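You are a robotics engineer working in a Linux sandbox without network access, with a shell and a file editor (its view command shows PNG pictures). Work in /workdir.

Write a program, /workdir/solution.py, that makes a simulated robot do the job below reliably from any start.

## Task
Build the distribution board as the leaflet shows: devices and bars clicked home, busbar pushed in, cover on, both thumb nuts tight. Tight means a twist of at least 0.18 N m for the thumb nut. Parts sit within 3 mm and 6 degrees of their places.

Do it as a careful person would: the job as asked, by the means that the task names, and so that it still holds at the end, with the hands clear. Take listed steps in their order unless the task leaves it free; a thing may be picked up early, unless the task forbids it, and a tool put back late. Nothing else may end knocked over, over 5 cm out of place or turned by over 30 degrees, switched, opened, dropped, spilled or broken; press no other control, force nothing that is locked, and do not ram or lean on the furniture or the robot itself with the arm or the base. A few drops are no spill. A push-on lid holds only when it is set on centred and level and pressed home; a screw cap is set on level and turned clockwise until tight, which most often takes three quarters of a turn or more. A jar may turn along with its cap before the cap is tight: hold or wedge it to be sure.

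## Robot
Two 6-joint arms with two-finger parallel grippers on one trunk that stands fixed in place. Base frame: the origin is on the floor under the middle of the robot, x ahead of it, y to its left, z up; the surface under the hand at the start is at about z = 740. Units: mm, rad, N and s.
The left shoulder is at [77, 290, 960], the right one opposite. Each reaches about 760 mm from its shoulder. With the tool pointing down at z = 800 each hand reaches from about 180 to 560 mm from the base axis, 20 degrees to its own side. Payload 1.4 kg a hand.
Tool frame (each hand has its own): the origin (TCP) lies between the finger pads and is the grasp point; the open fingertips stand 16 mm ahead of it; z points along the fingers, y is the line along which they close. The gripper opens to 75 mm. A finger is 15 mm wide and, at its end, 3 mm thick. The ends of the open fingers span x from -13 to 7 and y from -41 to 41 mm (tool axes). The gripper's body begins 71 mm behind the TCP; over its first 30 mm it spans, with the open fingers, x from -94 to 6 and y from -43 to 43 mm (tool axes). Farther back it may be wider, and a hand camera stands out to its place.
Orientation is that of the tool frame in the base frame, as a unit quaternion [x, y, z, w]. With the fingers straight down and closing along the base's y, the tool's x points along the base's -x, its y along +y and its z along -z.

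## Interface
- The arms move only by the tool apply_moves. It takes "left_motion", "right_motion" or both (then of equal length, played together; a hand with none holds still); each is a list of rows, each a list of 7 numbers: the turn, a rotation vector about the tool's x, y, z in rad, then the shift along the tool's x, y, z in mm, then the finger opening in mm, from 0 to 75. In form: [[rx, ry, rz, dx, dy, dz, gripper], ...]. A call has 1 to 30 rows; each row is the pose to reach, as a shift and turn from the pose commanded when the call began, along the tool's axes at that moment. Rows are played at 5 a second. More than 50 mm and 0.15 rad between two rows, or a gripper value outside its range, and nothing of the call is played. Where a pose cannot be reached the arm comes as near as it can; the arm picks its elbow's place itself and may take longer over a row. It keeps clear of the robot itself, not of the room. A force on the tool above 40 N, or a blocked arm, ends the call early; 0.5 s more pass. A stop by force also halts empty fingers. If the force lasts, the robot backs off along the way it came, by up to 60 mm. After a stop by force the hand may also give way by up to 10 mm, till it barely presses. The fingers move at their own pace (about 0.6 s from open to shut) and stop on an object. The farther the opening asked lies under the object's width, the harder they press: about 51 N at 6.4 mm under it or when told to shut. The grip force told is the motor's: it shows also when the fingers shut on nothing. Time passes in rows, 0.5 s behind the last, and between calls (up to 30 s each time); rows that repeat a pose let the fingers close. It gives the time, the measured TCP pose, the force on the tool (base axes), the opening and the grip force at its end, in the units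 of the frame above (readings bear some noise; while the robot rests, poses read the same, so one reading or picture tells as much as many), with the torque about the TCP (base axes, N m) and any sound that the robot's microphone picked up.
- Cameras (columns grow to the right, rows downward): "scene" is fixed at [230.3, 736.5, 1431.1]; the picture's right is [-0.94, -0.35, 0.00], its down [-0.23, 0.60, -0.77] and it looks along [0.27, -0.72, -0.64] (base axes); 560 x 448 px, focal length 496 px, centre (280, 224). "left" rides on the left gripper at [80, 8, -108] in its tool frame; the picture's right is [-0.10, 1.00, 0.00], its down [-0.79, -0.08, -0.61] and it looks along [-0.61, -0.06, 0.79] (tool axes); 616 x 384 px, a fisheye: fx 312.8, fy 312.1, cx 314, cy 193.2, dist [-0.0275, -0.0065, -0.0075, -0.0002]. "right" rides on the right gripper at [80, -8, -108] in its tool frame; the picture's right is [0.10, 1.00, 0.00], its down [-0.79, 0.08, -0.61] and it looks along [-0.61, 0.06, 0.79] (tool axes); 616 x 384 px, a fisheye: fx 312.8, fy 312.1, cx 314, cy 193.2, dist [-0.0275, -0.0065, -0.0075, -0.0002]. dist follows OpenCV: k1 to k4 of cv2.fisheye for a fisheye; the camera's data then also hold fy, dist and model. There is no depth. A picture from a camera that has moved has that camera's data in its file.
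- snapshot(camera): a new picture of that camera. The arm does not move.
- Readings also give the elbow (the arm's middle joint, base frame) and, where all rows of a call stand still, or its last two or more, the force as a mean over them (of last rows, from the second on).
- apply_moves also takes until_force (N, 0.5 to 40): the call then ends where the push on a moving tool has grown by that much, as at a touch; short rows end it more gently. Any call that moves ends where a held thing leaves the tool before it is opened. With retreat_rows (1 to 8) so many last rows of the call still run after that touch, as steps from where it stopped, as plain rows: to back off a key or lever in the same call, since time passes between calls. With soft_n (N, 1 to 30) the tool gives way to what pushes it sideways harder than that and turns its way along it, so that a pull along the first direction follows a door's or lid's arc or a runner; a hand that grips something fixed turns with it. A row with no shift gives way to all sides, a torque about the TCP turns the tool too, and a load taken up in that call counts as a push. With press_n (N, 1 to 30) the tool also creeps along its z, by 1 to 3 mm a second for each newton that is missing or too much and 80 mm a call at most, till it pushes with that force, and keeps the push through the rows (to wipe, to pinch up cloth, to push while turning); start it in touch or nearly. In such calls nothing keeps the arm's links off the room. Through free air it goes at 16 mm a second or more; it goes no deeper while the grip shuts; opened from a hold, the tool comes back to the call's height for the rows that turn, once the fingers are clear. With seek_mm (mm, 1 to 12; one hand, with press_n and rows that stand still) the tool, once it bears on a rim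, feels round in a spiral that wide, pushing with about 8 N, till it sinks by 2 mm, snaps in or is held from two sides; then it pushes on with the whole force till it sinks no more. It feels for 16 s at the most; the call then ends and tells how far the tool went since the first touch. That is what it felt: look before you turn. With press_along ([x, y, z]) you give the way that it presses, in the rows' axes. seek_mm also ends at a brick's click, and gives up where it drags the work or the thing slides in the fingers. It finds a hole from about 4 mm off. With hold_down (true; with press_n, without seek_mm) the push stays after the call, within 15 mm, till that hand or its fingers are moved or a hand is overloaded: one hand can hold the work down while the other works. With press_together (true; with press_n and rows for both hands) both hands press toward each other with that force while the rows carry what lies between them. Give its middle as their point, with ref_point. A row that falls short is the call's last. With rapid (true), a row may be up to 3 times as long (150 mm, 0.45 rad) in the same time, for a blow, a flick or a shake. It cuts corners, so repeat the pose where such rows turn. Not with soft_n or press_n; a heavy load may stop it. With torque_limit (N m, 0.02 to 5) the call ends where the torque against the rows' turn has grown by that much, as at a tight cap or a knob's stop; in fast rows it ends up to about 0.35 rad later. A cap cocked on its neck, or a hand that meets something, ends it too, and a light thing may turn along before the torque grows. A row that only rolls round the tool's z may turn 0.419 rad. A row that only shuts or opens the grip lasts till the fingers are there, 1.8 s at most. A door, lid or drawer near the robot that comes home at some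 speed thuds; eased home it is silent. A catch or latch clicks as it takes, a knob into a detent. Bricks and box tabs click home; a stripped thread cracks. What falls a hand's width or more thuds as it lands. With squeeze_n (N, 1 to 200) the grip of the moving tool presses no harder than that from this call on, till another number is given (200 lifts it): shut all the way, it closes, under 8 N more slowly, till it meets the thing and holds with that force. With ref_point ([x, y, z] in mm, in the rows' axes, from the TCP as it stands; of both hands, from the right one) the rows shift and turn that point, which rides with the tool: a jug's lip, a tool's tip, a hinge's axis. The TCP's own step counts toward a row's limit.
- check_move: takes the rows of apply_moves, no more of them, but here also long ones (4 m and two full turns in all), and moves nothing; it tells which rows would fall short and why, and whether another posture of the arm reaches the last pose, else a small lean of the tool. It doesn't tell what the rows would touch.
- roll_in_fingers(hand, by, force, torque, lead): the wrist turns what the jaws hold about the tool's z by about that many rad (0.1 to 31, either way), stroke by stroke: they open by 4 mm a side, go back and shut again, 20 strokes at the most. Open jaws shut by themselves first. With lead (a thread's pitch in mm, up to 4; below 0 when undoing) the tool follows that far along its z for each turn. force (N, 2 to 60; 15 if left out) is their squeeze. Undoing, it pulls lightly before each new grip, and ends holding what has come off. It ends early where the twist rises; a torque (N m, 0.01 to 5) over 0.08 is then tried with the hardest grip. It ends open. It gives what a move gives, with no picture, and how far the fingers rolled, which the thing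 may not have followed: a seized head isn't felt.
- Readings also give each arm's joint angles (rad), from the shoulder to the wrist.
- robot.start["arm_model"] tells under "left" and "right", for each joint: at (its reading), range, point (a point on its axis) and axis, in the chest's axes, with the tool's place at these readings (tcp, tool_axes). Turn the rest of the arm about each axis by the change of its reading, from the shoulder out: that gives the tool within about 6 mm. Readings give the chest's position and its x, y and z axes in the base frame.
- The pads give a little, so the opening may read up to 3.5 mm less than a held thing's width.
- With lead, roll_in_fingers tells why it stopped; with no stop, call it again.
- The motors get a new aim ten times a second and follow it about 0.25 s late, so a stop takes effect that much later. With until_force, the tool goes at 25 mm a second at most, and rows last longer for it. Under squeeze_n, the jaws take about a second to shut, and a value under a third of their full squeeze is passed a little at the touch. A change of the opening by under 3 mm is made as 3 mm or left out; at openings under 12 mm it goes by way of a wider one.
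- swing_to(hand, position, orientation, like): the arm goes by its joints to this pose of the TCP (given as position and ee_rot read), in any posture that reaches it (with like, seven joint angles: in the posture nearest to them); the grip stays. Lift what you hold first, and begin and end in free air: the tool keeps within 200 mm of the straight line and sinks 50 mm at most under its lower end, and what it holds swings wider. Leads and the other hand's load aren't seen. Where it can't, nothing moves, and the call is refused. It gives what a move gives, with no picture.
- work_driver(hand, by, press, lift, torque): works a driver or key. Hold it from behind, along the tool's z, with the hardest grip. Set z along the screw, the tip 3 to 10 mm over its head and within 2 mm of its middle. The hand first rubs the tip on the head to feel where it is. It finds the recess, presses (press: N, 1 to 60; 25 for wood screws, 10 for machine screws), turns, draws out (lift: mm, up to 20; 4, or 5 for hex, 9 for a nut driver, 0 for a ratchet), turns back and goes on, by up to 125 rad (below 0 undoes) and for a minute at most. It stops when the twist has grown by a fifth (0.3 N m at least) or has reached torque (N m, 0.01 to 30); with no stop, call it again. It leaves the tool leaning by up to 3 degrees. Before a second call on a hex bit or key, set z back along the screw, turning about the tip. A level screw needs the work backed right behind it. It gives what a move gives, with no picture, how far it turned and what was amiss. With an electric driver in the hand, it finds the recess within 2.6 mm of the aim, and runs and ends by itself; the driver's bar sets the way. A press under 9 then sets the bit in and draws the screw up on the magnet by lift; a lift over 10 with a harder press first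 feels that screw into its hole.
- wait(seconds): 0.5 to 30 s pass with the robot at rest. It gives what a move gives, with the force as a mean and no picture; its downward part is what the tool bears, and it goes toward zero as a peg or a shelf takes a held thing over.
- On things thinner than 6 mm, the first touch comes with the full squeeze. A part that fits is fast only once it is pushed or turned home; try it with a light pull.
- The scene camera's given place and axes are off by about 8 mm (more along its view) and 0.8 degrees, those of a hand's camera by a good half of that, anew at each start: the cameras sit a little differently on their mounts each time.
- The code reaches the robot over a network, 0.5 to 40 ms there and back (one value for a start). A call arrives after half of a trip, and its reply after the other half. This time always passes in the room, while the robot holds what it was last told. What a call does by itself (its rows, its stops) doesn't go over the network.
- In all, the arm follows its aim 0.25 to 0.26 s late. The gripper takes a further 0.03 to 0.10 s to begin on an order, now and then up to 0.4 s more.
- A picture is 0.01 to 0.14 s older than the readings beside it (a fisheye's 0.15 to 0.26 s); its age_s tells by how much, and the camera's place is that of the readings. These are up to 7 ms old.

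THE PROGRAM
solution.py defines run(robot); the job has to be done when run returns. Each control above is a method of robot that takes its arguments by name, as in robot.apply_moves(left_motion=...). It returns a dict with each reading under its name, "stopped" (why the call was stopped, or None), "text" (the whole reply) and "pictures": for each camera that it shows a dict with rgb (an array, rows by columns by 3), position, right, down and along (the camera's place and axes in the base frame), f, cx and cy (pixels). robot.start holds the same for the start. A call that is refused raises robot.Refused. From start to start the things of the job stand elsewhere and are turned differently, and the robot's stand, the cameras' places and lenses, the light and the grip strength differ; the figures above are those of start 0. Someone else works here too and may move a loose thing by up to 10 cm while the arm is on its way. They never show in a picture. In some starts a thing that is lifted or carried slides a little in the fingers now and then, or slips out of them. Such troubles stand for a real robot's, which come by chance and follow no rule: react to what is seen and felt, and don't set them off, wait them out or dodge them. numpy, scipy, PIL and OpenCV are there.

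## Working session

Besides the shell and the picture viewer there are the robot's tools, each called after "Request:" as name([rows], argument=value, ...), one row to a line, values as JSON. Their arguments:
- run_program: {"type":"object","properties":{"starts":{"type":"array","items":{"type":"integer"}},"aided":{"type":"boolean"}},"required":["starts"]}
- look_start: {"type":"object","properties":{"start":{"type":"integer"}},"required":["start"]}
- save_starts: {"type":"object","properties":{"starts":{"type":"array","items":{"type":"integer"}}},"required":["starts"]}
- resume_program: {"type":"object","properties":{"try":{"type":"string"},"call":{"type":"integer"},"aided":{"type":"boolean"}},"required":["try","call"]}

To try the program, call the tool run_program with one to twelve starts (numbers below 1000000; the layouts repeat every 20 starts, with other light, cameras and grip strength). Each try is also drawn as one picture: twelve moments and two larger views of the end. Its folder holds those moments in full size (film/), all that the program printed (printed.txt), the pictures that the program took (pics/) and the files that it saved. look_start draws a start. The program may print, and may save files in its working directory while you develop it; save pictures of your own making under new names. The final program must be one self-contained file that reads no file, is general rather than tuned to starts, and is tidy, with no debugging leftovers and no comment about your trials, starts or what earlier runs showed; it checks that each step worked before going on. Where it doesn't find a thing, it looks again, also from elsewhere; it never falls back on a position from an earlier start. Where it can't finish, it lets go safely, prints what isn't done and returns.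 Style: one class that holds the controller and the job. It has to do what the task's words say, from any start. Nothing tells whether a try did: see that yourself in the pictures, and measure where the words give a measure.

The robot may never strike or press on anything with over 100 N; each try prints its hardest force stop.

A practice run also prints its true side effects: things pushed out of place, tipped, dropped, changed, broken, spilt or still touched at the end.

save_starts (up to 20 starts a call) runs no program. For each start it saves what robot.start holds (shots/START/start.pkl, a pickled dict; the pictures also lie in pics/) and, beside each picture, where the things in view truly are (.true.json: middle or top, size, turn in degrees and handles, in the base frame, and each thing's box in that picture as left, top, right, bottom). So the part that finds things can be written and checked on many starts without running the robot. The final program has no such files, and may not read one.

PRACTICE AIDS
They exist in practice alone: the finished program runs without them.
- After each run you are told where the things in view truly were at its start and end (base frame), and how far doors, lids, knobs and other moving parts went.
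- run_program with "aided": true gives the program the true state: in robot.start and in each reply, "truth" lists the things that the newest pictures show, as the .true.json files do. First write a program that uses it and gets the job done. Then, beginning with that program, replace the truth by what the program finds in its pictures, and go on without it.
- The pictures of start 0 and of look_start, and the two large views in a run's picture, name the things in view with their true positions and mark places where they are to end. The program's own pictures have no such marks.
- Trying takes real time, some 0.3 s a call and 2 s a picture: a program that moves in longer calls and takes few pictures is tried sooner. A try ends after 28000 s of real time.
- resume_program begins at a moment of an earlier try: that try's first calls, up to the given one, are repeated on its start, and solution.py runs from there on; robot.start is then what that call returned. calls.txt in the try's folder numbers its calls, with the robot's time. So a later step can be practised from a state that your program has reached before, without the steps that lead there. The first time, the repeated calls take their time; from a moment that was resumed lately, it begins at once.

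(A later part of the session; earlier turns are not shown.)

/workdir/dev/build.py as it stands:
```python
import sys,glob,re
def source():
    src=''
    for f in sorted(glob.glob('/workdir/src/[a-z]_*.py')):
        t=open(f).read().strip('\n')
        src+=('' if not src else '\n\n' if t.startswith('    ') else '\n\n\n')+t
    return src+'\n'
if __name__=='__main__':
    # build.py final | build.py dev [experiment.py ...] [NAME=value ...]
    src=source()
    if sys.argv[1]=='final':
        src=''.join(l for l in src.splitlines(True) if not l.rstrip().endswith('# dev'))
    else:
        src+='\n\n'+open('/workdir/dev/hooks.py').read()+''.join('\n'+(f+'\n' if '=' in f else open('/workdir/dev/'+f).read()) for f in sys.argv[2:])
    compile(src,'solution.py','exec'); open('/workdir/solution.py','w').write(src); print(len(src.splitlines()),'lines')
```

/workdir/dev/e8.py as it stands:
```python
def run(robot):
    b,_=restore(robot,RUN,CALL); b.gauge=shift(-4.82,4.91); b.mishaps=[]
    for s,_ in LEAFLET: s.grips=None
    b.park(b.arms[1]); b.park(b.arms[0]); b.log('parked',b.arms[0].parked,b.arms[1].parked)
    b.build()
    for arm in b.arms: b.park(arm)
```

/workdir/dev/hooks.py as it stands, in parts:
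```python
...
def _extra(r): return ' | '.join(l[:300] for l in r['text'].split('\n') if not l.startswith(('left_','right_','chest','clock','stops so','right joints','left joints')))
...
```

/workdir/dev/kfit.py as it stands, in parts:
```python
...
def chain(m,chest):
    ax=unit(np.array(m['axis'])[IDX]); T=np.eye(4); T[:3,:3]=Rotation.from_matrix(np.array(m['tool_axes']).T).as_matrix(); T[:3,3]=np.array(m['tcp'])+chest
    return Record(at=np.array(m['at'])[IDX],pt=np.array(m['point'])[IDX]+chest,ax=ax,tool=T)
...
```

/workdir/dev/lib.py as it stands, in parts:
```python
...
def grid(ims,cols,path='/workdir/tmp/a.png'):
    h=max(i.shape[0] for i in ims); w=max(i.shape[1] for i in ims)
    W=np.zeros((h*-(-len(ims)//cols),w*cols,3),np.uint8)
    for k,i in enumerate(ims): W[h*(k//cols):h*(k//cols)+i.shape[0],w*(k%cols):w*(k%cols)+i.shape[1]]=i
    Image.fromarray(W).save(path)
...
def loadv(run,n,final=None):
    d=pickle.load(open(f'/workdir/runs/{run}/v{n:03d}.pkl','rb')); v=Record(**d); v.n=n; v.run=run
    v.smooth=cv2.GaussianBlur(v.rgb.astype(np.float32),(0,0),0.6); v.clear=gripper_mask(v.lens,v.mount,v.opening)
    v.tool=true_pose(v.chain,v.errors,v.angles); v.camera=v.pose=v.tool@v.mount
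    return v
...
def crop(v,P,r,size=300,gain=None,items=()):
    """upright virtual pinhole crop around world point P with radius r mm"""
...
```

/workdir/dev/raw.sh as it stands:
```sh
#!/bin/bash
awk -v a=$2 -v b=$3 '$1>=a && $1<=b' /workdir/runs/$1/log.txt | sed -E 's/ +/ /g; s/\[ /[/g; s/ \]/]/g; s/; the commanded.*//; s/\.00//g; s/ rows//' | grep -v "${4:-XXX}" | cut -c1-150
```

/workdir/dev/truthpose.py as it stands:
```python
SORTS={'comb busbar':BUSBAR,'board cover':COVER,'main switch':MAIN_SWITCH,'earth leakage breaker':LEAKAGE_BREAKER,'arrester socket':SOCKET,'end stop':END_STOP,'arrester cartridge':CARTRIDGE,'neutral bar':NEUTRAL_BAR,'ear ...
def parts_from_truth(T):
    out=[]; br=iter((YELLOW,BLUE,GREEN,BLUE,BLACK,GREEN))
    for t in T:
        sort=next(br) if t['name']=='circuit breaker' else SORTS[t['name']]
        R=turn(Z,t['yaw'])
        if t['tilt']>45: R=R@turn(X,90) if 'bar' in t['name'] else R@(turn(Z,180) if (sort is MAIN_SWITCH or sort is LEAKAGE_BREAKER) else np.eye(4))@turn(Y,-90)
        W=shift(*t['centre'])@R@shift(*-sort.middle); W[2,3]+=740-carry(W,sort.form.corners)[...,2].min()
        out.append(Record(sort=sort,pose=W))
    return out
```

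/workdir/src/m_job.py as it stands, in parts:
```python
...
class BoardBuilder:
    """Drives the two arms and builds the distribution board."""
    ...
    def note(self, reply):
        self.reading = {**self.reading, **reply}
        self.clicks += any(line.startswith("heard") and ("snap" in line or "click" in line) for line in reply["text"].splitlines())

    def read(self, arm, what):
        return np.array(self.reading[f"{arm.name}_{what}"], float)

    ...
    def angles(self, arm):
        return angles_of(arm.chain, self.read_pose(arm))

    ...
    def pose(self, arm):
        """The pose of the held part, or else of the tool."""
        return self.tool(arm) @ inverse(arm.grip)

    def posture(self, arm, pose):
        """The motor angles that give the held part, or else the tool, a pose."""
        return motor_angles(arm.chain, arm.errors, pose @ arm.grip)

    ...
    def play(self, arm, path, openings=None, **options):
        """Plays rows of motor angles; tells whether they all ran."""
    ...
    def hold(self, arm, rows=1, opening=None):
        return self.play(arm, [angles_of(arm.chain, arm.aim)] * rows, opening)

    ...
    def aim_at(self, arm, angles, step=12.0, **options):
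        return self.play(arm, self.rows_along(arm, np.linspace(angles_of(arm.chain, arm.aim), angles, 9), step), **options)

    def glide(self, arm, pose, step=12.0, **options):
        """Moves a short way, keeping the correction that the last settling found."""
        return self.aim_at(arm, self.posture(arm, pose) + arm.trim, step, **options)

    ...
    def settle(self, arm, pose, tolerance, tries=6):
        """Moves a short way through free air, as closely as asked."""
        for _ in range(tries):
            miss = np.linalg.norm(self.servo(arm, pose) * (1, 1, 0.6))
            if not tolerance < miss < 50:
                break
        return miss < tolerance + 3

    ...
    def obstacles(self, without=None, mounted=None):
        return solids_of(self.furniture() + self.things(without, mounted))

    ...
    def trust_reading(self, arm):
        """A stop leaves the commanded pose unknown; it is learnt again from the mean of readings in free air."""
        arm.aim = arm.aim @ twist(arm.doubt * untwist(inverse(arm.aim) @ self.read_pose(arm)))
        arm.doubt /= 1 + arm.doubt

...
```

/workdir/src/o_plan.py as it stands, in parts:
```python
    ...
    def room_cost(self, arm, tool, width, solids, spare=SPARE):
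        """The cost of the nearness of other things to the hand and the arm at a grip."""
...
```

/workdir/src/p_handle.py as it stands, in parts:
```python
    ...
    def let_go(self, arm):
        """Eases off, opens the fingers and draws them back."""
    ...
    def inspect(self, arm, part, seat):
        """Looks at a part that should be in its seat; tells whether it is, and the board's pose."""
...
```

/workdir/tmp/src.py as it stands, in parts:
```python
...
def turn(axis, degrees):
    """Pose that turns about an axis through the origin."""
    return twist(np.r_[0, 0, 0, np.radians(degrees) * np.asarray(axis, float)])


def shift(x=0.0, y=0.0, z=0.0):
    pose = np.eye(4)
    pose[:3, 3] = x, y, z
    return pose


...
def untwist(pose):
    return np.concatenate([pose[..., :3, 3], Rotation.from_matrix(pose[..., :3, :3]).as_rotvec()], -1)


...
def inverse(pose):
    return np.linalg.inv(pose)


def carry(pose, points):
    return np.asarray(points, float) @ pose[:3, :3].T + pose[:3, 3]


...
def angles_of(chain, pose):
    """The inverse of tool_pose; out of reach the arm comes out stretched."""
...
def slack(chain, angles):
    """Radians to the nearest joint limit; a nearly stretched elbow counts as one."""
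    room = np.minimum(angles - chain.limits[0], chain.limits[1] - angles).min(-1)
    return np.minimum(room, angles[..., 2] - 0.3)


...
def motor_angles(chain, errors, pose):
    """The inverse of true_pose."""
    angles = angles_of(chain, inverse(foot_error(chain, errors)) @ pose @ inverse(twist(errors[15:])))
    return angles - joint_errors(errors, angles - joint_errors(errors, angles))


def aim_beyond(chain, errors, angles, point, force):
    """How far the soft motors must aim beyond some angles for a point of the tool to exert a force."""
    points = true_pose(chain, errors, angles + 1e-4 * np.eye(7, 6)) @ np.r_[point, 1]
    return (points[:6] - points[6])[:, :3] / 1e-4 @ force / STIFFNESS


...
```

View /workdir/runs/022_start0/film.png

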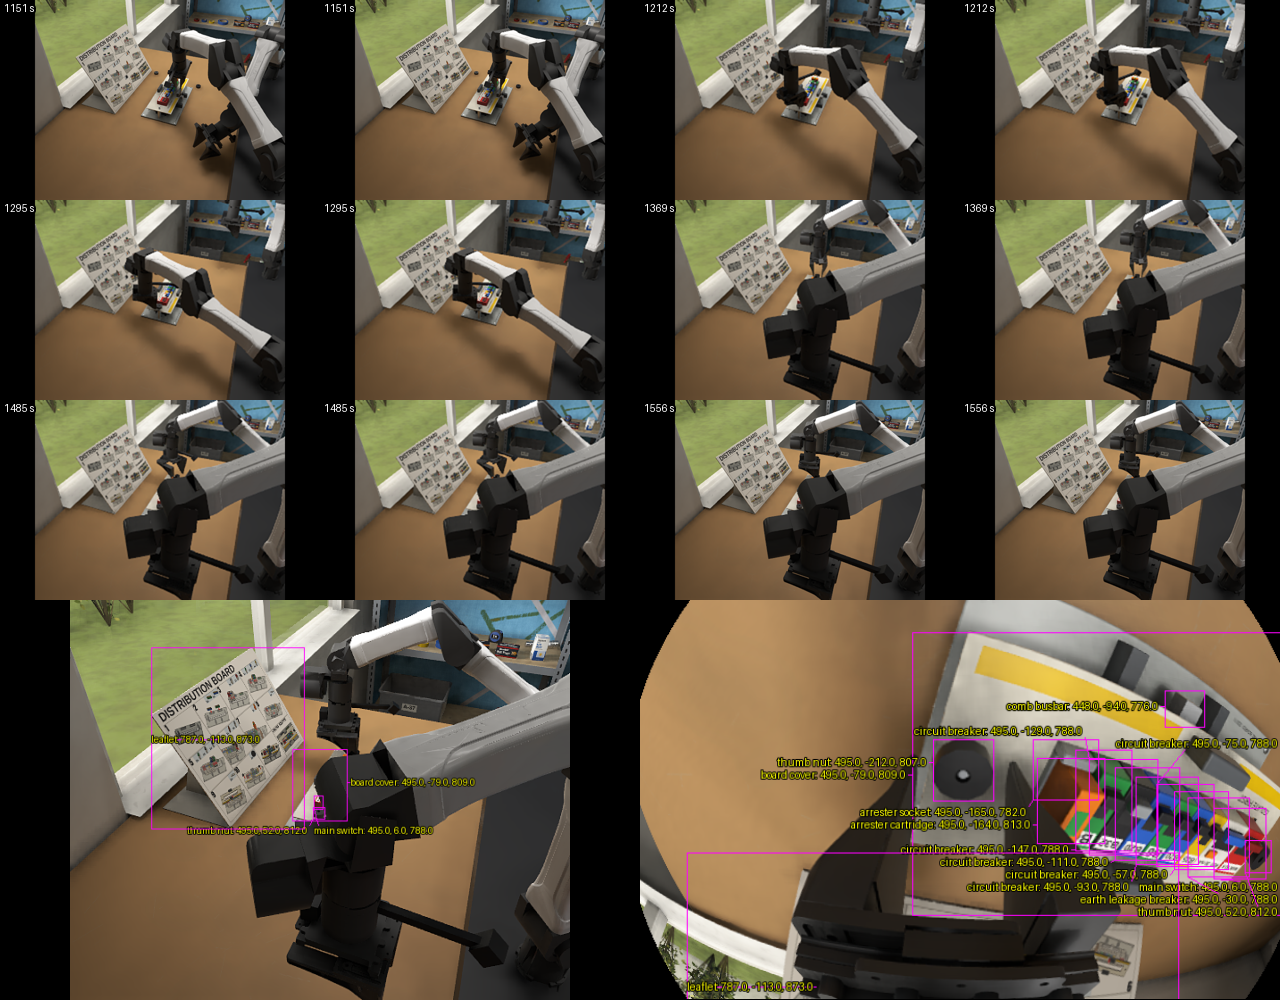

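```bash
cd /workdir && dev/raw.sh 022_start0 1212 1226 "XXX" | cut -c1-110; dev/raw.sh 022_start0 1341 1349 "XXX" | cut -c1-110; cat dev/lib.py | head -140
```

```text
1212.1 #1053 l 3 [492.8 43.6 837.3] err [-2.4 -1.1 -7.] F [-1.2 -0.5 0.2] w 24.70 g 51.30 
1212.8 #1054 l 1 [492.8 43.3 837.5] err [-1.6 -1.1 -4.5] F [0.9 -0.3 -0.2] w 24.70 g 51.30 
1212.8 #1055 view 3 left
1212.8 grip 0.48 36.50 [1.36 0.04 -0.33 -0.04 0.59 0.03]
1212.8 local board 0.57 559 [-0.77 -1.18 0.84 -0.63 0.12 0.12]
1214.3 #1056 l 1 [495.7 42.6 842.6] err [1.7 -1.5 2.] F [-3.7 2.2 0.5] w 24.70 g 50.80 
1214.3 servo [1.83 -1.44 1.95] [0.19 0.33 -0.06]
1215.0 #1057 l 1 [494.1 44.7 838.2] err [1.3 -0.5 -1.] F [0.2 0.4 -0.1] w 24.70 g 51 
1215.0 servo [0.01 0.67 -2.34] [-0.27 0.2 -0.05]
1215.7 #1058 l 1 [492.9 44.4 837.3] err [0.2 -0.5 -3.5] F [0.3 -0.4 -0.9] w 24.70 g 51.10 
1215.7 servo [-1.25 0.33 -3.21] [-0.39 0. -0.05]
1216.4 #1059 l 1 [493.4 44.9 838.7] err [-0.1 0.2 -4.4] F [0.2 -0.2 -0.1] w 24.70 g 51.10 
1216.4 servo [-0.79 0.67 -1.78] [-0.35 -0.41 0.12]
1217.3 #1060 l 1 [495.1 44.3 839.7] err [1.2 0.1 -2.7] F [3.8 -2.6 -0.2] w 24.70 g 51.10 
1217.3 servo [1.15 0.01 1.08] [0.37 -0.3 0.1]
1218.0 #1061 l 1 [494.1 43.6 838.9] err [0.9 -0.4 -2.2] F [4. -1.7 -0.1] w 24.70 g 51.10 
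1218.0 servo [0.17 -0.53 0.88] [0.18 0.08 -0.06]
1218.7 #1062 l 1 [492.8 43.5 838.4] err [-0.3 -0.9 0.2] F [-1.4 1.6 0.4] w 24.70 g 50.70 
1218.7 servo [-1.18 -0.65 2.63] [-0.03 -0.07 -0.15]
1219.4 #1063 l 1 [495.2 44.4 838.4] err [1.3 -0.4 2.6] F [-1.3 0.7 -1.1] w 24.70 g 51.50 
1219.4 servo [1.3 0.23 3.17] [0.28 0.02 0.1]
1220.2 #1064 l 1 [494.5 45.1 833.8] err [1.5 0.5 0.9] F [3.8 -2.4 -0.5] w 24.70 g 51.50 
1220.2 servo [0.52 0.96 -0.79] [0.13 -0.03 0.]
1220.9 #1065 l 1 [493. 43.7 833.2] err [0.3 -0.2 0.3] F [2.8 -1. -0.6] w 24.70 g 51 
1220.9 servo [-1. -0.41 -0.77] [-0.03 -0.07 -0.15]
1221.6 #1066 l 1 [494.2 44.3 832.9] err [0.8 0.1 0.1] F [-3.6 1.6 -0.3] w 24.70 g 51.20 
1221.6 servo [0.21 0.16 -0.48] [0.07 -0.12 0.1]
1222.3 #1067 l 1 [493.6 43.9 832.5] err [0.4 -0.1 1.5] F [-2.3 2.3 -0.3] w 24.70 g 51.10 
1222.3 servo [-0.36 -0.09 1.33] [-0.12 0.25 -0.06]
1223.0 #1068 l 1 [495.2 44.3 831.4] err [1.8 0.2 3.6] F [3. -1.1 0.4] w 24.70 g 50.50 
1223.0 servo [1.31 0.22 2.39] [0.18 0.07 0.1]
1223.8 #1069 l 1 [493.9 43.7 825.2] err [1.4 -0.3 3.2] F [0.7 -0.7 -0.5] w 24.70 g 50.80 
1223.8 servo [0.01 -0.29 0.4] [0.08 0.14 0.1]
1224.7 #1070 l 2 [493.7 43.4 823.8] err [7. -7.4 24.5] F [-0.2 0.7 6.4] w 24.70 g 51.10 
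1224.7 SHORT 2.70
1224.7 CHECKPOINT in 1070
1225.4 #1071 l 1 [493.7 43.4 825.5] err [1.4 -0.2 4.8] F [1.1 0.2 0.2] w 24.70 g 50.80 
1341.2 #1107 r 1 [492.1 -215.4 842.5] err [-0.1 0.6 0.4] F [0.6 -0.4 0.1] w 24.70 g 51.60 
1341.2 #1108 view 8 right
1341.2 grip 0.51 37 [-1.07 -0.08 -0.08 0.12 0.43 -0.05]
1341.2 local board 0.49 496 [-2.72 1.32 -0.8 0.22 0.28 0.17]
1342.3 #1109 r 1 [494. -213.3 836.2] err [0.3 -0.4 0.8] F [-0.4 0.2 0.6] w 24.70 g 50.80 
1342.3 servo [0.33 -0.38 0.76] [-0.02 -0.06 -0.12]
1343.0 #1110 r 1 [493.9 -212.8 833.5] err [0.4 -0.2 0.6] F [0.8 0.1 0.3] w 24.70 g 51.10 
1343.0 servo [0.24 0.12 0.06] [-0.11 -0.14 -0.12]
1343.8 #1111 r 1 [494.3 -214.1 830.6] err [1. -1.5 -0.1] F [-2.2 -0.6 0.7] w 24.70 g 50.70 
1343.8 servo [0.62 -1.29 -0.64] [0.06 0.18 0.05]
1344.5 #1112 r 1 [494.2 -212.3 831.] err [1.3 -0.5 0.5] F [-0.2 -0.5 0.2] w 24.70 g 50.80 
1344.5 servo [0.48 0.49 0.35] [0.14 0.26 0.21]
1345.3 #1113 r 1 [493.8 -212.3 828.1] err [1.3 -0.2 0.] F [0.4 1.6 -0.2] w 24.70 g 50.80 
1345.3 servo [0.1 0.49 -0.35] [0.06 0.18 0.21]
1346.0 #1114 r 1 [493.5 -213.9 825.3] err [1.1 -1.4 -0.8] F [1.7 1.5 -0.5] w 24.70 g 50.90 
1346.0 servo [-0.15 -1.11 -0.93] [-0.1 0.02 -0.12]
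1346.7 #1115 r 1 [493.1 -211.8 822.5] err [0.5 -0.1 -2.1] F [-1.2 0.2 0.] w 24.70 g 51 
1346.7 servo [-0.54 1.02 -1.53] [-0.26 -0.14 -0.12]
1347.4 #1116 r 1 [493.4 -212.2 822.5] err [0.4 0.2 1.] F [-1. -0.8 1.] w 24.70 g 51.10 
1347.4 servo [-0.31 0.58 2.65] [-0.02 -0.06 -0.12]
1348.2 #1117 r 1 [493.1 -211.2 821.4] err [7.7 -0.1 20.7] F [0. 1.8 10.3] w 24.70 g 50.80 
1348.2 SHORT 5.42
1348.2 CHECKPOINT in 1117
1348.9 #1118 r 1 [493.1 -212.4 822.9] err [0.5 -1.2 1.7] F [0. -1.9 -2.7] w 24.70 g 51.50 
import glob, pickle, json, sys, os, re
from PIL import Image
sys.path.insert(0,'/workdir/dev'); import build as _b
open('/workdir/tmp/src.py','w').write(_b.source()); exec(compile(_b.source(),'/workdir/tmp/src.py','exec'))
np.set_printoptions(precision=2,suppress=True,linewidth=200)
def campose(p):
    T=np.eye(4); R=np.array([p['right'],p['down'],p['along']],float).T; u,_,v=np.linalg.svd(R); T[:3,:3]=u@v; T[:3,3]=p['position']; return T
def oldlog(run):
    out=[]
    for tag,c,r,cmd,last in pickle.load(open(f'/workdir/runs/{run}/log.pkl','rb')):
        if c=='scene': continue
        p=r['pictures'][c]
        T=np.eye(4); T[:3,:3]=Rotation.from_quat(last[c+'_ee_rot']).as_matrix(); T[:3,3]=last[c+'_position']
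        out.append(Record(hand=c,rgb=p['rgb'],lens=lens_of(p),pose=campose(p),tool=T,q=np.array(last[c+'_joint angles'])[[0,1,3,4,5,6]],width=last[c+'_width'],truth=r.get('truth'),last=last))
    return out
def zoom(rgb,boxx,sc,path,grid=20,gain=1.0,pts=()):
    x0,y0,x1,y1=boxx
    im=cv2.resize(np.clip(rgb[y0:y1,x0:x1]*gain,0,255).astype(np.uint8),None,fx=sc,fy=sc,interpolation=cv2.INTER_CUBIC)
    for P,col in pts:
        for u,v in P: cv2.circle(im,(int(((u-x0+.5)*sc-.5)*16),int(((v-y0+.5)*sc-.5)*16)),14,col,-1,cv2.LINE_AA,4)
    if grid:
        for x in range(-(-x0//grid)*grid,x1,grid): cv2.line(im,(int((x-x0+.5)*sc),0),(int((x-x0+.5)*sc),8),(255,255,0)); cv2.putText(im,str(x),(int((x-x0)*sc)-8,20),0,0.35,(255,255,0))
        for y in range(-(-y0//grid)*grid,y1,grid): cv2.line(im,(0,int((y-y0+.5)*sc)),(8,int((y-y0+.5)*sc)),(255,255,0)); cv2.putText(im,str(y),(10,int((y-y0)*sc)+5),0,0.35,(255,255,0))
    if path: Image.fromarray(im).save(path)
    return im
def prep(v,mount=None):
    v.smooth=cv2.GaussianBlur(v.rgb.astype(np.float32),(0,0),0.6)
    v.mount=inverse(v.tool)@v.pose if mount is None else mount
    v.clear=gripper_mask(v.lens,v.mount,v.width)
    if mount is None: v.clear=cv2.erode(v.clear.astype(np.uint8),np.ones((1,1)))>0; dark=cv2.dilate((~v.clear).astype(np.uint8),np.ones((41,41)))>0; v.clear=~dark
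    return v
def fit1(v,form,pose,reaches=(12,8,5,3,2,2),others=(),prior=None):
    for r in reaches:
        e=visible_edges(v,form,pose,others)
        J,o,w=edge_terms(v,form,pose,e,r)
        x=np.zeros(6)
        for k in range(5):
            W=w*robust(J@x-o,max(r/2,0.8)*(1.5 if k<2 else 1))
            x=np.linalg.solve((J.T*W)@J+np.diag([1e-3]*3+[100]*3),(J.T*W)@o)
        pose=pose@twist(x)
    return pose,(W.sum()/max(e.trust.sum(),1e-6),len(W),np.sqrt((W*(J@x-o)**2).sum()/W.sum()))
def overlay(v,items,boxx=None,sc=2,gain=1.2):
    pts=[]
    for i,(form,pose) in enumerate(items):
        e=visible_edges(v,form,pose,items[:i]+items[i+1:])
        P=project(v.lens,carry(pose,form.points[e.index])); pts.append((np.array([615,383])-P,(255,0,255) if i%2==0 else (0,255,255)))
    return zoom(v.rgb[::-1,::-1],boxx or (0,0,616,384),sc,None,grid=0,gain=gain,pts=pts)
def grid(ims,cols,path='/workdir/tmp/a.png'):
    h=max(i.shape[0] for i in ims); w=max(i.shape[1] for i in ims)
    W=np.zeros((h*-(-len(ims)//cols),w*cols,3),np.uint8)
    for k,i in enumerate(ims): W[h*(k//cols):h*(k//cols)+i.shape[0],w*(k%cols):w*(k%cols)+i.shape[1]]=i
    Image.fromarray(W).save(path)
def refine(pieces,obs,iters=4,fixed=(),show=True,reach=3,others=None):
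    """obs: list of [view,pose]; adjusts box faces. fixed: list of (box,face) held."""
    pieces=[[p[0],p[1].copy(),p[2].copy()] for p in pieces]; nb=len(pieces)*6; n=nb+6*len(obs)
    for it in range(iters):
        F=shape(pieces); Js=[];os_=[];ws=[]
        for k,(v,P) in enumerate(obs):
            e=visible_edges(v,F,P,others[k] if others else ()); J,o,w=edge_terms(v,F,P,e,reach if it<iters-1 else 2)
            if not len(o): continue
            A=np.zeros((len(o),n)); A[:,nb+6*k:nb+6*k+6]=J; s=F.source[e.index]
            for c in (1,2):
                ax=F.axes[s[:,0],:,s[:,c]//2]; A[np.arange(len(o)),s[:,0]*6+s[:,c]]=(J[:,:3]*ax).sum(1)
            Js.append(A);os_.append(o);ws.append(w)
        A=np.vstack(Js);o=np.concatenate(os_);w=np.concatenate(ws); x=np.zeros(n)
        pr=np.r_[np.full(nb,1.5),np.tile([1e-3]*3+[10]*3,len(obs))]
        for b,f in fixed: pr[b*6+f]=1e6
        for k in range(6):
            W=w*robust(A@x-o,2.0 if k<3 else 1.0); H=(A.T*W)@A; x=np.linalg.solve(H+np.diag(pr),(A.T*W)@o)
        for k in range(len(obs)): obs[k][1]=obs[k][1]@twist(x[nb+6*k:nb+6*k+6])
        for b,p in enumerate(pieces):
            d=x[b*6:b*6+6].reshape(3,2); p[1]=p[1]@shift(*d.mean(1)); p[2]=np.maximum(p[2]+(d[:,1]-d[:,0])/2,0.05)
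    print('rms',np.sqrt((W*(A@x-o)**2).sum()/W.sum()),'inl',W.sum()/len(W))
    if show:
        info=np.diag(H)[:nb].reshape(-1,6)
        for b,p in enumerate(pieces):
            c=p[1][:3,:3].T@p[1][:3,3]; r=np.c_[c-p[2],c+p[2]].ravel()
            if info[b].max()>8: print(b,p[0],' '.join(f"{a:7.1f}" if i>8 else '      ?' for a,i in zip(r,info[b])))
    return pieces
def loadv(run,n,final=None):
    d=pickle.load(open(f'/workdir/runs/{run}/v{n:03d}.pkl','rb')); v=Record(**d); v.n=n; v.run=run
    v.smooth=cv2.GaussianBlur(v.rgb.astype(np.float32),(0,0),0.6); v.clear=gripper_mask(v.lens,v.mount,v.opening)
    v.tool=true_pose(v.chain,v.errors,v.angles); v.camera=v.pose=v.tool@v.mount
    return v
def partviews(run):
    out=[]
    for l in open(f'/workdir/runs/{run}/log.txt'):
        w=l.split()
        if len(w)>2 and w[1]=='part': out.append((' '.join(w[2:-1]),int(w[-1])))
    return out
def crop(v,P,r,size=300,gain=None,items=()):
    """upright virtual pinhole crop around world point P with radius r mm"""
    c=carry(inverse(v.pose),P); d=np.linalg.norm(c); z=c/d; up=inverse(v.pose)[:3,2]; x=unit(np.cross(z,up)); y=np.cross(z,x)
    g=(np.arange(size)+.5-size/2)/size*2*r/d; D=z+g[None,:,None]*x+g[:,None,None]*y
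    im=cv2.remap(v.rgb,project(v.lens,D).astype(np.float32),None,cv2.INTER_CUBIC)
    gain=gain or min(2.5,230/np.percentile(im.max(2),98)); im=np.clip(im*gain,0,255).astype(np.uint8)
    for i,(form,pose) in enumerate(items):
        e=visible_edges(v,form,pose,list(items[:i])+list(items[i+1:]),spacing=2.5); Q=carry(pose,form.points[e.index]); Q=Q/(Q@z)[:,None]
        for a,b in zip(Q@x,Q@y): cv2.circle(im,(int((a*d/2/r*size+size/2-.5)*16),int((b*d/2/r*size+size/2-.5)*16)),12,(255,0,255) if i%2==0 else (0,255,255),-1,cv2.LINE_AA,4)
    return im
SORT={s.name:s for s,_ in LEAFLET}
def seen(run,n,name,r=70,size=400,refit=True):
    """crop of a loose part in a saved view with the fitted overlay"""
    v=loadv(run,n); sort=SORT[name]
    cands=[p for k,p in v.loose if k==name]; P=min(cands,key=lambda p:np.linalg.norm(p[:3,3]-v.tool[:3,3]))
    if refit:
        b=BoardBuilder.__new__(BoardBuilder); b.board=v.board; b.mounted=[Record(sort=SORT[k],seat=s) for k,s in v.mounted]; b.loose=[Record(sort=SORT[k],pose=p) for k,p in v.loose]
        f=b.refit([p for p in b.loose if p.pose is P][0],[v]); P=f.pose; print(n,name,'%.2f'%f.score,P[:3,3])
    return crop(v,carry(P,sort.middle),r,size,items=[(sort.form,inverse(v.camera)@P)])
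def views_before(run,pat):
    last=None
    for l in open(f'/workdir/runs/{run}/log.txt'):
        m=re.search(r'view (\d+)',l)
        if m: last=int(m[1])
        if re.search(pat,l): yield last
_SHARED={**{s.name:s for s,_ in LEAFLET},**{'seat%d'%k:s for k,(_,s) in enumerate(LEAFLET)}}
def loadcp(run,call):
    class U(pickle.Unpickler):
        def persistent_load(s,k): return _SHARED[k]
    d,extra=U(open('/workdir/runs/%s/cp%04d.pkl'%(run,call),'rb')).load()
    b=BoardBuilder.__new__(BoardBuilder); b.__dict__.update(d); b.log=lambda *a:print(*a)
    return b,Record(**extra)
def scene_of(v):
    into=inverse(v.camera); items=[]
    if v.held: items.append((SORT[v.held].form,into@v.tool@inverse(v.grip)))
    items.append((joined([(BOARD,np.eye(4))]+[(SORT[k].form,s) for k,s in v.mounted]),into@v.board))
    return items+[(SORT[k].form,into@p) for k,p in v.loose]
def full(run,n,sc=1,boxx=None,marks=True,gain=1.3):
    v=loadv(run,n); return overlay(v,scene_of(v) if marks else [],boxx,sc,gain)
def view_at(run,t):
    best=None
    for l in open(f'/workdir/runs/{run}/log.txt'):
        m=re.search(r'view (\d+)',l)
        if m and float(l.split()[0])<=t+0.01: best=int(m[1])
    return best
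```

```bash
cd /workdir && cat > tmp/t.py <<'E'
exec(open('/workdir/dev/lib.py').read())
ims=[]
for n in (1,3,4,6,8):
    v=loadv('022_start0',n)
    print(n,[t for t in v.truth if 'nut' in t['name']][:2] if n in(3,4) else '')
    P=carry(v.tool,(0,0,12))
    ims.append(crop(v,P,40,400))
print(v.chain.limits, v.chain.wrist)
grid(ims,3)
E
python tmp/t.py
```

```text
1 
3 [{'name': 'thumb nut', 'centre': [493.0, 50.0, 824.0], 'size': [26.0, 26.0, 13.0], 'yaw': -125.0, 'tilt': 1, 'foot_top_z': [818.0, 831.0]}, {'name': 'thumb nut', 'centre': [647.0, -296.0, 746.0], 'size': [26.0, 26.0, 13.0], 'yaw': -55.0, 'tilt': 0, 'foot_top_z': [740.0, 753.0]}]
4 [{'name': 'thumb nut', 'centre': [495.0, 52.0, 812.0], 'size': [26.0, 26.0, 13.0], 'yaw': 56.0, 'tilt': 0, 'foot_top_z': [806.0, 819.0]}, {'name': 'thumb nut', 'centre': [647.0, -296.0, 746.0], 'size': [26.0, 26.0, 13.0], 'yaw': -55.0, 'tilt': 0, 'foot_top_z': [740.0, 753.0]}]
6 
8 
[[-2.58 -1.54 -0.21 -1.3  -1.54 -2.06]
 [ 3.02  2.06  2.81  1.78  1.54  2.06]] [ -44.05    0.01 -166.28]
```

View /workdir/tmp/a.png

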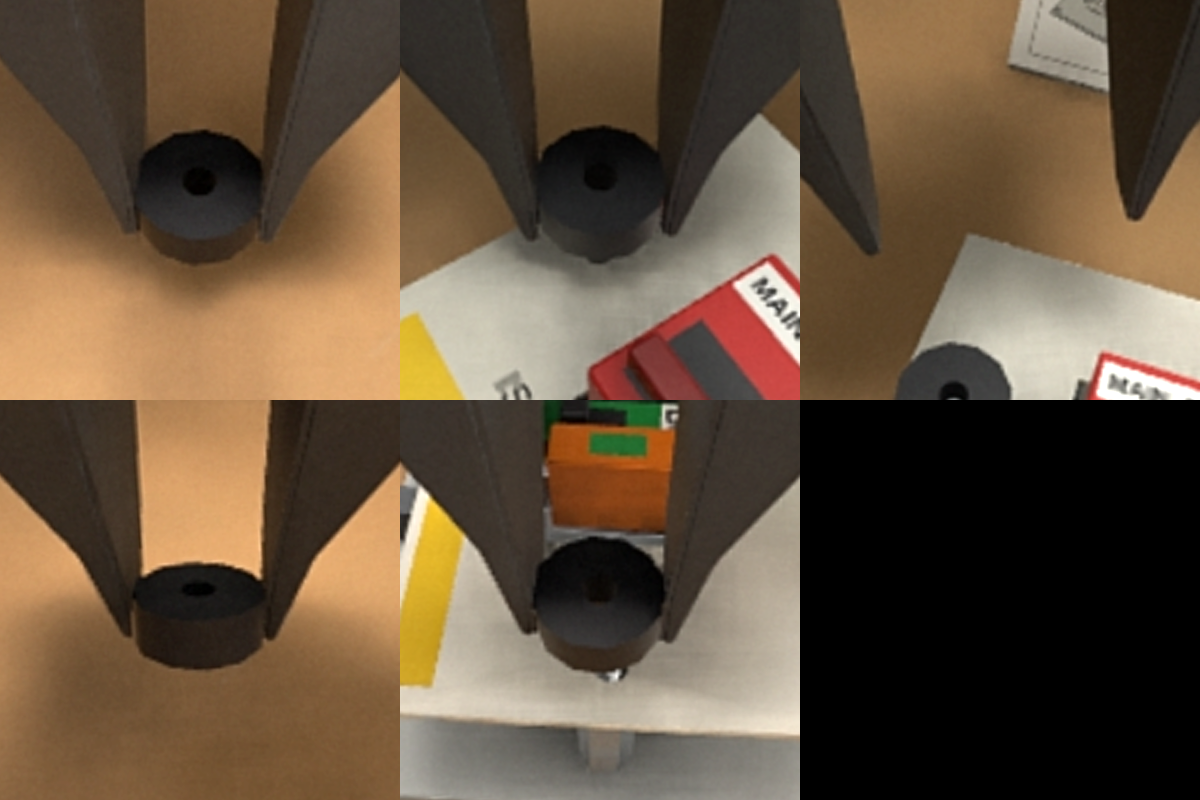

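```bash
cd /workdir && cat > dev/e10.py <<'E'
def _turns(b,arm,stud):
    solids=b.obstacles(); ok={}
    def free(a):
        tool=stud@turn(Z,a)@arm.grip
        return slack(arm.chain,motor_angles(arm.chain,arm.errors,tool))>0.06 and np.isfinite(b.room_cost(arm,tool,arm.width,solids,8))
    hi=max([0]+list(itertools.takewhile(free,range(0,240,5)))); lo=min([0]+list(itertools.takewhile(free,range(0,-240,-5))))
    return hi,lo
def _nut(b,arm,P):
    b.note(b.robot.snapshot(camera=arm.name)); T=[t for t in b.reading['truth'] if 'nut' in t['name']]
    t=min(T,key=lambda t:np.linalg.norm(np.array(t['centre'])-P)); return t['centre'],t['yaw'],t['tilt']
def _screw(b,arm,board,seat):
    stud=board@seat; part=arm.held
    h=(b.pose(arm)-stud)[2,3]
    hi,lo=_turns(b,arm,stud@shift(z=1)); b.log('NUT range',hi,lo,h,_nut(b,arm,stud[:3,3]))
    def path(a0,a1,z,force):
        out=[]
        for a in np.linspace(a0,a1,int(abs(a1-a0)/7.5)+2)[1:]:
            q=b.posture(arm,stud@shift(z=z)@turn(Z,a))
            out.append(q+aim_beyond(arm.chain,arm.errors,q,carry(inverse(arm.grip),(0,0,0)),-force*Z))
        return out
    at=0
    for k in range(24):
        done=not b.play(arm,path(at,lo,h if k==0 else 1,4),0,squeeze_n=12,torque_limit=0.12)
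        b.log('NUT stroke',k,untwist(inverse(stud)@b.pose(arm))*[1,1,1,57,57,57],b.read(arm,'ft_torque'),_nut(b,arm,stud[:3,3]),b.reading['stopped'])
        if done: break
        b.play(arm,path(lo,lo,1,0),0)
        b.hold(arm,2,arm.width+8)
        b.play(arm,path(lo,hi,1,0))
        b.log('NUT back',untwist(inverse(stud)@b.pose(arm))*[1,1,1,57,57,57],_nut(b,arm,stud[:3,3]))
        b.hold(arm,3,0); at=hi
    b.aim_at(arm,b.angles(arm)); b.hold(arm,2,arm.width+8)
    now=np.degrees(untwist(inverse(stud)@b.pose(arm))[5]); now=now if lo-20<=now<=hi+20 else now-360*np.sign(now)
    mid=(hi+lo)/2+20
    b.play(arm,path(now,mid,1,0))
    b.trust_reading(arm); b.trim=0
    b.settle(arm,stud@shift(z=1)@turn(Z,mid),1.0)
    b.play(arm,[angles_of(arm.chain,arm.aim)]*4,0,squeeze_n=200)
    for a in np.arange(0,40,1.0):
        b.glide(arm,stud@shift(z=1)@turn(Z,mid-a)); b.hold(arm,2)
        tq=b.read(arm,'ft_torque')[2]
        b.log('NUT step',a,'lag',(angles_of(arm.chain,arm.aim)-b.angles(arm))[5]*10,'tool',untwist(inverse(stud@turn(Z,mid))@b.pose(arm))[5]*57.3,'tq',tq,_nut(b,arm,stud[:3,3]),_extra(b.reading))
        if abs(tq)>(1.6 if len(b.mounted)==16 else 0.35): break
    b.let_go(arm); b.inspect(arm,part,seat); part.seat=seat; b.mounted.append(part)
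BoardBuilder.screw_on=_screw
E
python dev/build.py dev truthpose.py SURVEY_ONLY=False e6.py "RUN='018_start0'" CALL=1017 LIMIT=2300 e8.py e10.py
```

```text
1675 lines
```

Request:
resume_program(try="018_start0", call=1017, aided=true)

```text
start 0: the program ran to its end; ended at 1648 s after 545 calls; force stops 1, the hardest at 40 N; side effects: none; picture: runs/023_start0/film.png
truly, at the start (base frame, mm): comb busbar middle [634.0, -9.0, 747.0], turned -99.0 degrees; board cover middle [593.0, -426.0, 751.0], turned 4.0 degrees; main switch middle [457.0, 382.0, 758.0], turned 11.0 degrees; earth leakage breaker middle [328.0, -39.0, 758.0], turned 179.0 degrees; circuit breaker middle [635.0, 300.0, 777.0], turned -114.0 degrees; circuit breaker middle [533.0, 124.0, 777.0], turned -89.0 degrees; circuit breaker middle [350.0, 192.0, 777.0], turned -97.0 degrees; circuit breaker middle [389.0, 286.0, 777.0], turned -90.0 degrees; circuit breaker middle [349.0, 122.0, 777.0], turned -84.0 degrees; circuit breaker middle [495.0, 176.0, 777.0], turned -61.0 degrees; arrester socket middle [341.0, -409.0, 749.0], turned 178.0 degrees; end stop middle [242.0, -192.0, 745.0], turned -166.0 degrees; arrester cartridge middle [332.0, -146.0, 747.0], turned -19.0 degrees; neutral bar middle [546.0, -283.0, 747.0], turned -140.0 degrees; earth bar middle [624.0, 142.0, 747.0], turned 73.0 degrees; thumb nut middle [386.0, -252.0, 746.0], turned -71.0 degrees
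truly, at the end (base frame, mm): comb busbar middle [448.0, -94.0, 776.0], turned -90.0 degrees; board cover middle [496.0, -80.0, 809.0], turned -90.0 degrees; main switch middle [495.0, 6.0, 788.0], turned -90.0 degrees; earth leakage breaker middle [495.0, -30.0, 788.0], turned -90.0 degrees; circuit breaker middle [495.0, -57.0, 788.0], turned -90.0 degrees; circuit breaker middle [495.0, -75.0, 788.0], turned -90.0 degrees; circuit breaker middle [495.0, -93.0, 788.0], turned -90.0 degrees; circuit breaker middle [495.0, -111.0, 788.0], turned -90.0 degrees; circuit breaker middle [495.0, -129.0, 788.0], turned -90.0 degrees; circuit breaker middle [495.0, -147.0, 788.0], turned -90.0 degrees; arrester socket middle [495.0, -165.0, 782.0], turned -90.0 degrees; arrester cartridge middle [495.0, -165.0, 813.0], turned -91.0 degrees; thumb nut middle [495.0, 52.0, 810.0], turned -160.0 degrees; thumb nut middle [495.0, -212.0, 812.0], turned 17.0 degrees
```

```bash
cd /workdir && grep -E "NUT|SHORT|INSPECT|stopped|heard" runs/023_start0/log.txt | sed -E 's/ +/ /g; s/\[ /[/g; s/\.0,/,/g; s/\.00//g' | cut -c1-200 | awk '/NUT step/{n++; if(n%4!=1) next} {print}'
```

```text
1221.1 SHORT 2.62
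1221.1 NUT range 25 -25 2.62 ([495, 52, 813.0], -109, 0)
1222.9 NUT stroke 0 [0.62 1.91 3.92 0.19 -0.06 -24.53] [-0.01 0. 0.01] ([495, 52, 813.0], -132, 0) None
1226.8 NUT back [0.99 0.69 -0.48 0.07 0.03 24.81] ([495, 52, 813.0], -132, 0)
1231.3 NUT stroke 1 [-1.15 0.98 -0.27 0.19 -0.07 -24.31] [0.03 0.01 0.02] ([495, 52, 812.0], -180, 0) None
1234.8 NUT back [0.5 0.72 0.25 -0.03 0.08 24.57] ([495, 52, 812.0], 180, 0)
1238.3 NUT stroke 2 [-0.43 0.98 -1.19 0.14 0.09 -24.31] [0.09 0.13 0.07] ([495, 52, 812.0], 131, 0) None
1242.2 NUT back [-0.14 1.29 0.33 0.07 0.03 25.05] ([495, 52, 812.0], 131, 0)
1246.1 NUT stroke 3 [-0.29 0.94 -0.79 0.14 0.09 -24.31] [0.05 -0.03 0.03] ([495, 52, 812.0], 82, 0) None
1250.2 NUT back [0.29 0.62 -0.22 -0.29 0.1 24.98] ([495, 52, 812.0], 82, 0)
1253.8 NUT stroke 4 [-0. 1.29 -0.61 0.15 0.35 -24.54] [0.1 0.08 0.02] ([495, 52, 812.0], 32, 0) None
1257.7 NUT back [0.68 0.86 -0.48 0.07 0.03 24.73] ([495, 52, 812.0], 32, 0)
1262.2 NUT stroke 5 [-1.19 1.11 -0.2 -0.22 -0.1 -24.52] [0.01 -0.1 0.04] ([495, 52, 812.0], -18, 0) None
1266.0 NUT back [-0.57 1.71 0.05 0.02 -0.07 24.97] ([495, 52, 812.0], -18, 0)
1270.3 NUT stroke 6 [0.88 1.13 1.22 0.08 -0.01 -24.42] [0.02 0.01 0.02] ([495, 52, 812.0], -69, 0) None
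1273.9 NUT back [0. 1.59 0.55 -0.03 0.09 24.81] ([495, 52, 812.0], -69, 0)
1278.0 NUT stroke 7 [-0.14 1.24 -1.26 -0.16 0.26 -24.42] [-0.04 -0.04 0.02] ([495, 52, 812.0], -120, 0) None
1281.8 NUT back [-0.8 1.34 1.26 0.02 -0.08 24.81] ([495, 52, 812.0], -121, 0)
1285.8 NUT stroke 8 [0.76 1.02 -0.14 -0.17 0.01 -24.52] [-0.13 -0.02 0.07] ([495, 52, 811.0], -167, 0) None
1290.0 NUT back [-0.13 1.03 1.14 -0.03 0.09 25.06] ([495, 52, 811.0], -169, 0)
1293.7 NUT stroke 9 [0.23 1.2 0.34 -0.02 0.05 -24.31] [-0.01 -0.05 0.03] ([495, 52, 811.0], 148, 0) None
1297.6 NUT back [0.03 1.4 -0.01 -0.24 -0.06 24.98] ([495, 52, 811.0], 148, 0)
1301.2 NUT stroke 10 [1.09 0.78 1.52 0.08 -0.01 -24.42] [0. -0.03 0.07] ([495, 52, 811.0], 103, 0) None
1305.0 NUT back [0.25 1.87 0.42 0.02 0.19 25.05] ([495, 52, 811.0], 102, 0)
1309.5 NUT stroke 11 [0.18 1.08 -0.96 -0.16 0.26 -24.42] [-0.02 0.07 0.02] ([495, 52, 811.0], 59, 0) None
1313.4 NUT back [-0.12 1.36 1.27 -0.13 0.14 24.81] ([495, 52, 811.0], 58, 0)
1317.9 NUT stroke 12 [0.09 1.74 0.53 -0.06 0.2 -24.53] [0.07 0.12 0.03] ([495, 52, 811.0], 13, 0) None
1321.8 NUT back [-0.76 1.88 -0.28 -0.28 0.09 24.65] ([495, 52, 811.0], 13, 0)
1325.5 NUT stroke 13 [0.3 0.95 0.47 -0.28 0.07 -24.16] [-0.04 -0.06 0. ] ([495, 52, 811.0], -32, 0) None
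1329.3 NUT back [-0.12 1.23 0.79 -0.18 0.04 24.65] ([495, 52, 811.0], -32, 0)
1333.9 NUT stroke 14 [0.13 0.95 -0.32 -0.23 -0.09 -24.19] [0.01 0.01 0.04] ([495, 52, 811.0], -76, 0) None
1337.6 NUT back [0.46 2.09 0.74 0.01 -0.07 24.81] ([495, 52, 811.0], -77, 0)
1341.5 NUT stroke 15 [0.77 1.32 3.2 0.14 0.09 -24.31] [0.03 0.1 0. ] ([495, 52, 811.0], -122, 0) None
1345.2 NUT back [0.8 2.17 0.93 -0.03 0.1 25.06] ([495, 52, 811.0], -122, 0)
1348.9 NUT stroke 16 [0.95 0.55 -0.56 -0.08 -0.05 -24.42] [0.01 -0.03 0.04] ([495, 52, 810.0], -167, 0) None
1352.9 NUT back [-1.57 1.2 0.08 -0.17 0.3 25.06] ([495, 52, 810.0], -168, 0)
1356.6 NUT stroke 17 [0.56 0.85 1.98 -0.23 -0.09 -24.52] [-0.04 -0.12 0.01] ([495, 52, 810.0], 148, 0) None
1360.2 NUT back [-0.79 2.86 1.67 -0.07 0.24 24.81] ([495, 52, 810.0], 148, 0)
1364.1 NUT stroke 18 [0.45 0.78 1.89 -0.33 -0.04 -24.52] [-0.03 -0.12 0.03] ([495, 52, 810.0], 102, 0) None
1368.0 NUT back [-1.13 1.34 0.38 -0.13 0.14 24.97] ([495, 52, 810.0], 102, 0)
1372.4 NUT stroke 19 [0.65 1.04 2.15 -0.18 0.01 -24.05] [0. 0.01 0.02] ([495, 52, 810.0], 58, 0) None
1376.2 NUT back [-0.06 1.46 1.19 -0.29 0.1 24.98] ([495, 52, 810.0], 58, 0)
1380.2 NUT stroke 20 [0.85 0.96 1.04 -0.22 0.17 -24.2 ] [0. -0.01 -0.02] ([495, 52, 810.0], 13, 0) None
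1383.8 NUT back [0.31 1.06 1.54 -0.03 0.09 24.81] ([495, 52, 810.0], 13, 0)
1388.4 NUT stroke 21 [-0.96 0.79 0.58 -0.27 0.06 -24.41] [0.01 -0.02 0.06] ([495, 52, 810.0], -32, 0) None
1392.4 NUT back [0.01 1.99 1.37 -0.19 0.05 25.06] ([495, 52, 810.0], -32, 0)
1396.0 NUT stroke 22 [0.92 0.64 2.04 -0.08 -0.05 -24.31] [0.03 0.03 0.06] ([495, 52, 810.0], -77, 0) None
1399.8 NUT back [0.6 1.5 1.38 -0.29 0.11 24.98] ([495, 52, 810.0], -78, 0)
1404.0 NUT stroke 23 [1.14 0.73 1.18 -0.33 -0.04 -24.52] [-0.08 -0.11 0.06] ([495, 52, 810.0], -122, 0) None
1407.6 NUT back [0.79 1.82 1.9 -0.34 0. 24.9 ] ([495, 52, 810.0], -122, 0)
1417.7 NUT step 0 lag 0.02 tool -0.01 tq -0.02 ([495, 52, 810.0], -122, 0) taken
1424.3 NUT step 4 lag 0.17 tool -3.20 tq 0.01 ([495, 52, 810.0], -125, 0) taken
1431.0 NUT step 8 lag 0.09 tool -7.63 tq 0.05 ([495, 52, 810.0], -130, 0) taken
1437.8 NUT step 12 lag 0.07 tool -11.73 tq 0 ([495, 52, 810.0], -134, 0) taken
1444.4 NUT step 16 lag 0.11 tool -15.55 tq 0.04 ([495, 52, 810.0], -137, 0) taken
1451.0 NUT step 20 lag 0.08 tool -19.71 tq 0.06 ([495, 52, 810.0], -142, 0) taken
1457.7 NUT step 24 lag 0.06 tool -23.76 tq 0.04 ([495, 52, 810.0], -146, 0) taken
1464.3 NUT step 28 lag 0.06 tool -27.75 tq 0.05 ([495, 52, 810.0], -150, 0) taken
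1471.1 NUT step 32 lag 0.13 tool -31.29 tq 0.04 ([495, 52, 810.0], -154, 0) taken
1477.7 NUT step 36 lag 0.07 tool -35.66 tq 0.04 ([495, 52, 810.0], -158, 0) taken
1486.5 INSPECT thumb nut 0.64 47.50 [-0.89 0.8 0.94 0.23 0.17 0.54]
1511.3 #1385 r 1 rows [280.4 -7.7 758.4] err [3.9 7.1 8.4] F [-0.2 0.7 0.8] w 24.50 g 50.50 stopped in row 1 (right hand): the force on the tool passed its limit at 40 N (the readings are from after t
1540.4 SHORT 10.82
1540.4 NUT range 40 -195 10.83 ([495, -214, 819.0], 40, 0)
1547.4 NUT stroke 0 [-1.31 2. 5.69 0.86 -0.87 165.08] [-0.06 -0.04 0.01] ([495, -212, 812.0], -154, 0) None
1556.5 NUT back [1.69 -2. 0.17 -0.14 0.62 39.78] ([495, -212, 812.0], -154, 0)
1564.6 #1425 r 24 rows [494.9 -211.8 817.3] err [0.9 3. 11.3] F [-4. 0. 0.9] w 24.10 g 11.30 {'squeeze_n': 12, 'torque_limit': 0.12} stopped in row 22 (right hand): the torque grew by the amount asked
1564.6 NUT stroke 1 [-0.37 1.71 0.09 -0.12 0.94 -109.01] [0.09 -0.06 0.04] ([495, -212, 812.0], 50, 0) None
1576.2 NUT step 0 lag 0.09 tool 0.22 tq -0.03 ([495, -212, 812.0], 52, 0) taken
1583.0 NUT step 4 lag 0.15 tool -3.23 tq -0.01 ([495, -212, 812.0], 50, 0) taken
1589.6 NUT step 8 lag 0.15 tool -7.20 tq 0.04 ([495, -212, 812.0], 47, 0) taken
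1596.2 NUT step 12 lag 0.22 tool -10.93 tq 0.01 ([495, -212, 812.0], 43, 0) taken
1602.9 NUT step 16 lag 0.16 tool -15.35 tq 0 ([495, -212, 812.0], 39, 0) taken
1609.5 NUT step 20 lag 0.26 tool -18.80 tq 0.06 ([495, -212, 812.0], 36, 0) taken
1616.2 NUT step 24 lag 0.28 tool -22.60 tq 0.09 ([495, -212, 812.0], 32, 0) taken
1622.8 NUT step 28 lag 0.28 tool -26.61 tq 0.10 ([495, -212, 812.0], 28, 0) taken
1629.4 NUT step 32 lag 0.27 tool -30.62 tq 0.10 ([495, -212, 812.0], 24, 0) taken
1636.0 NUT step 36 lag 0.26 tool -34.63 tq 0.11 ([495, -212, 812.0], 20, 0) taken
1644.6 INSPECT thumb nut 0.63 49 [1. -1.27 3.68 0.11 0.49 0.15]
```

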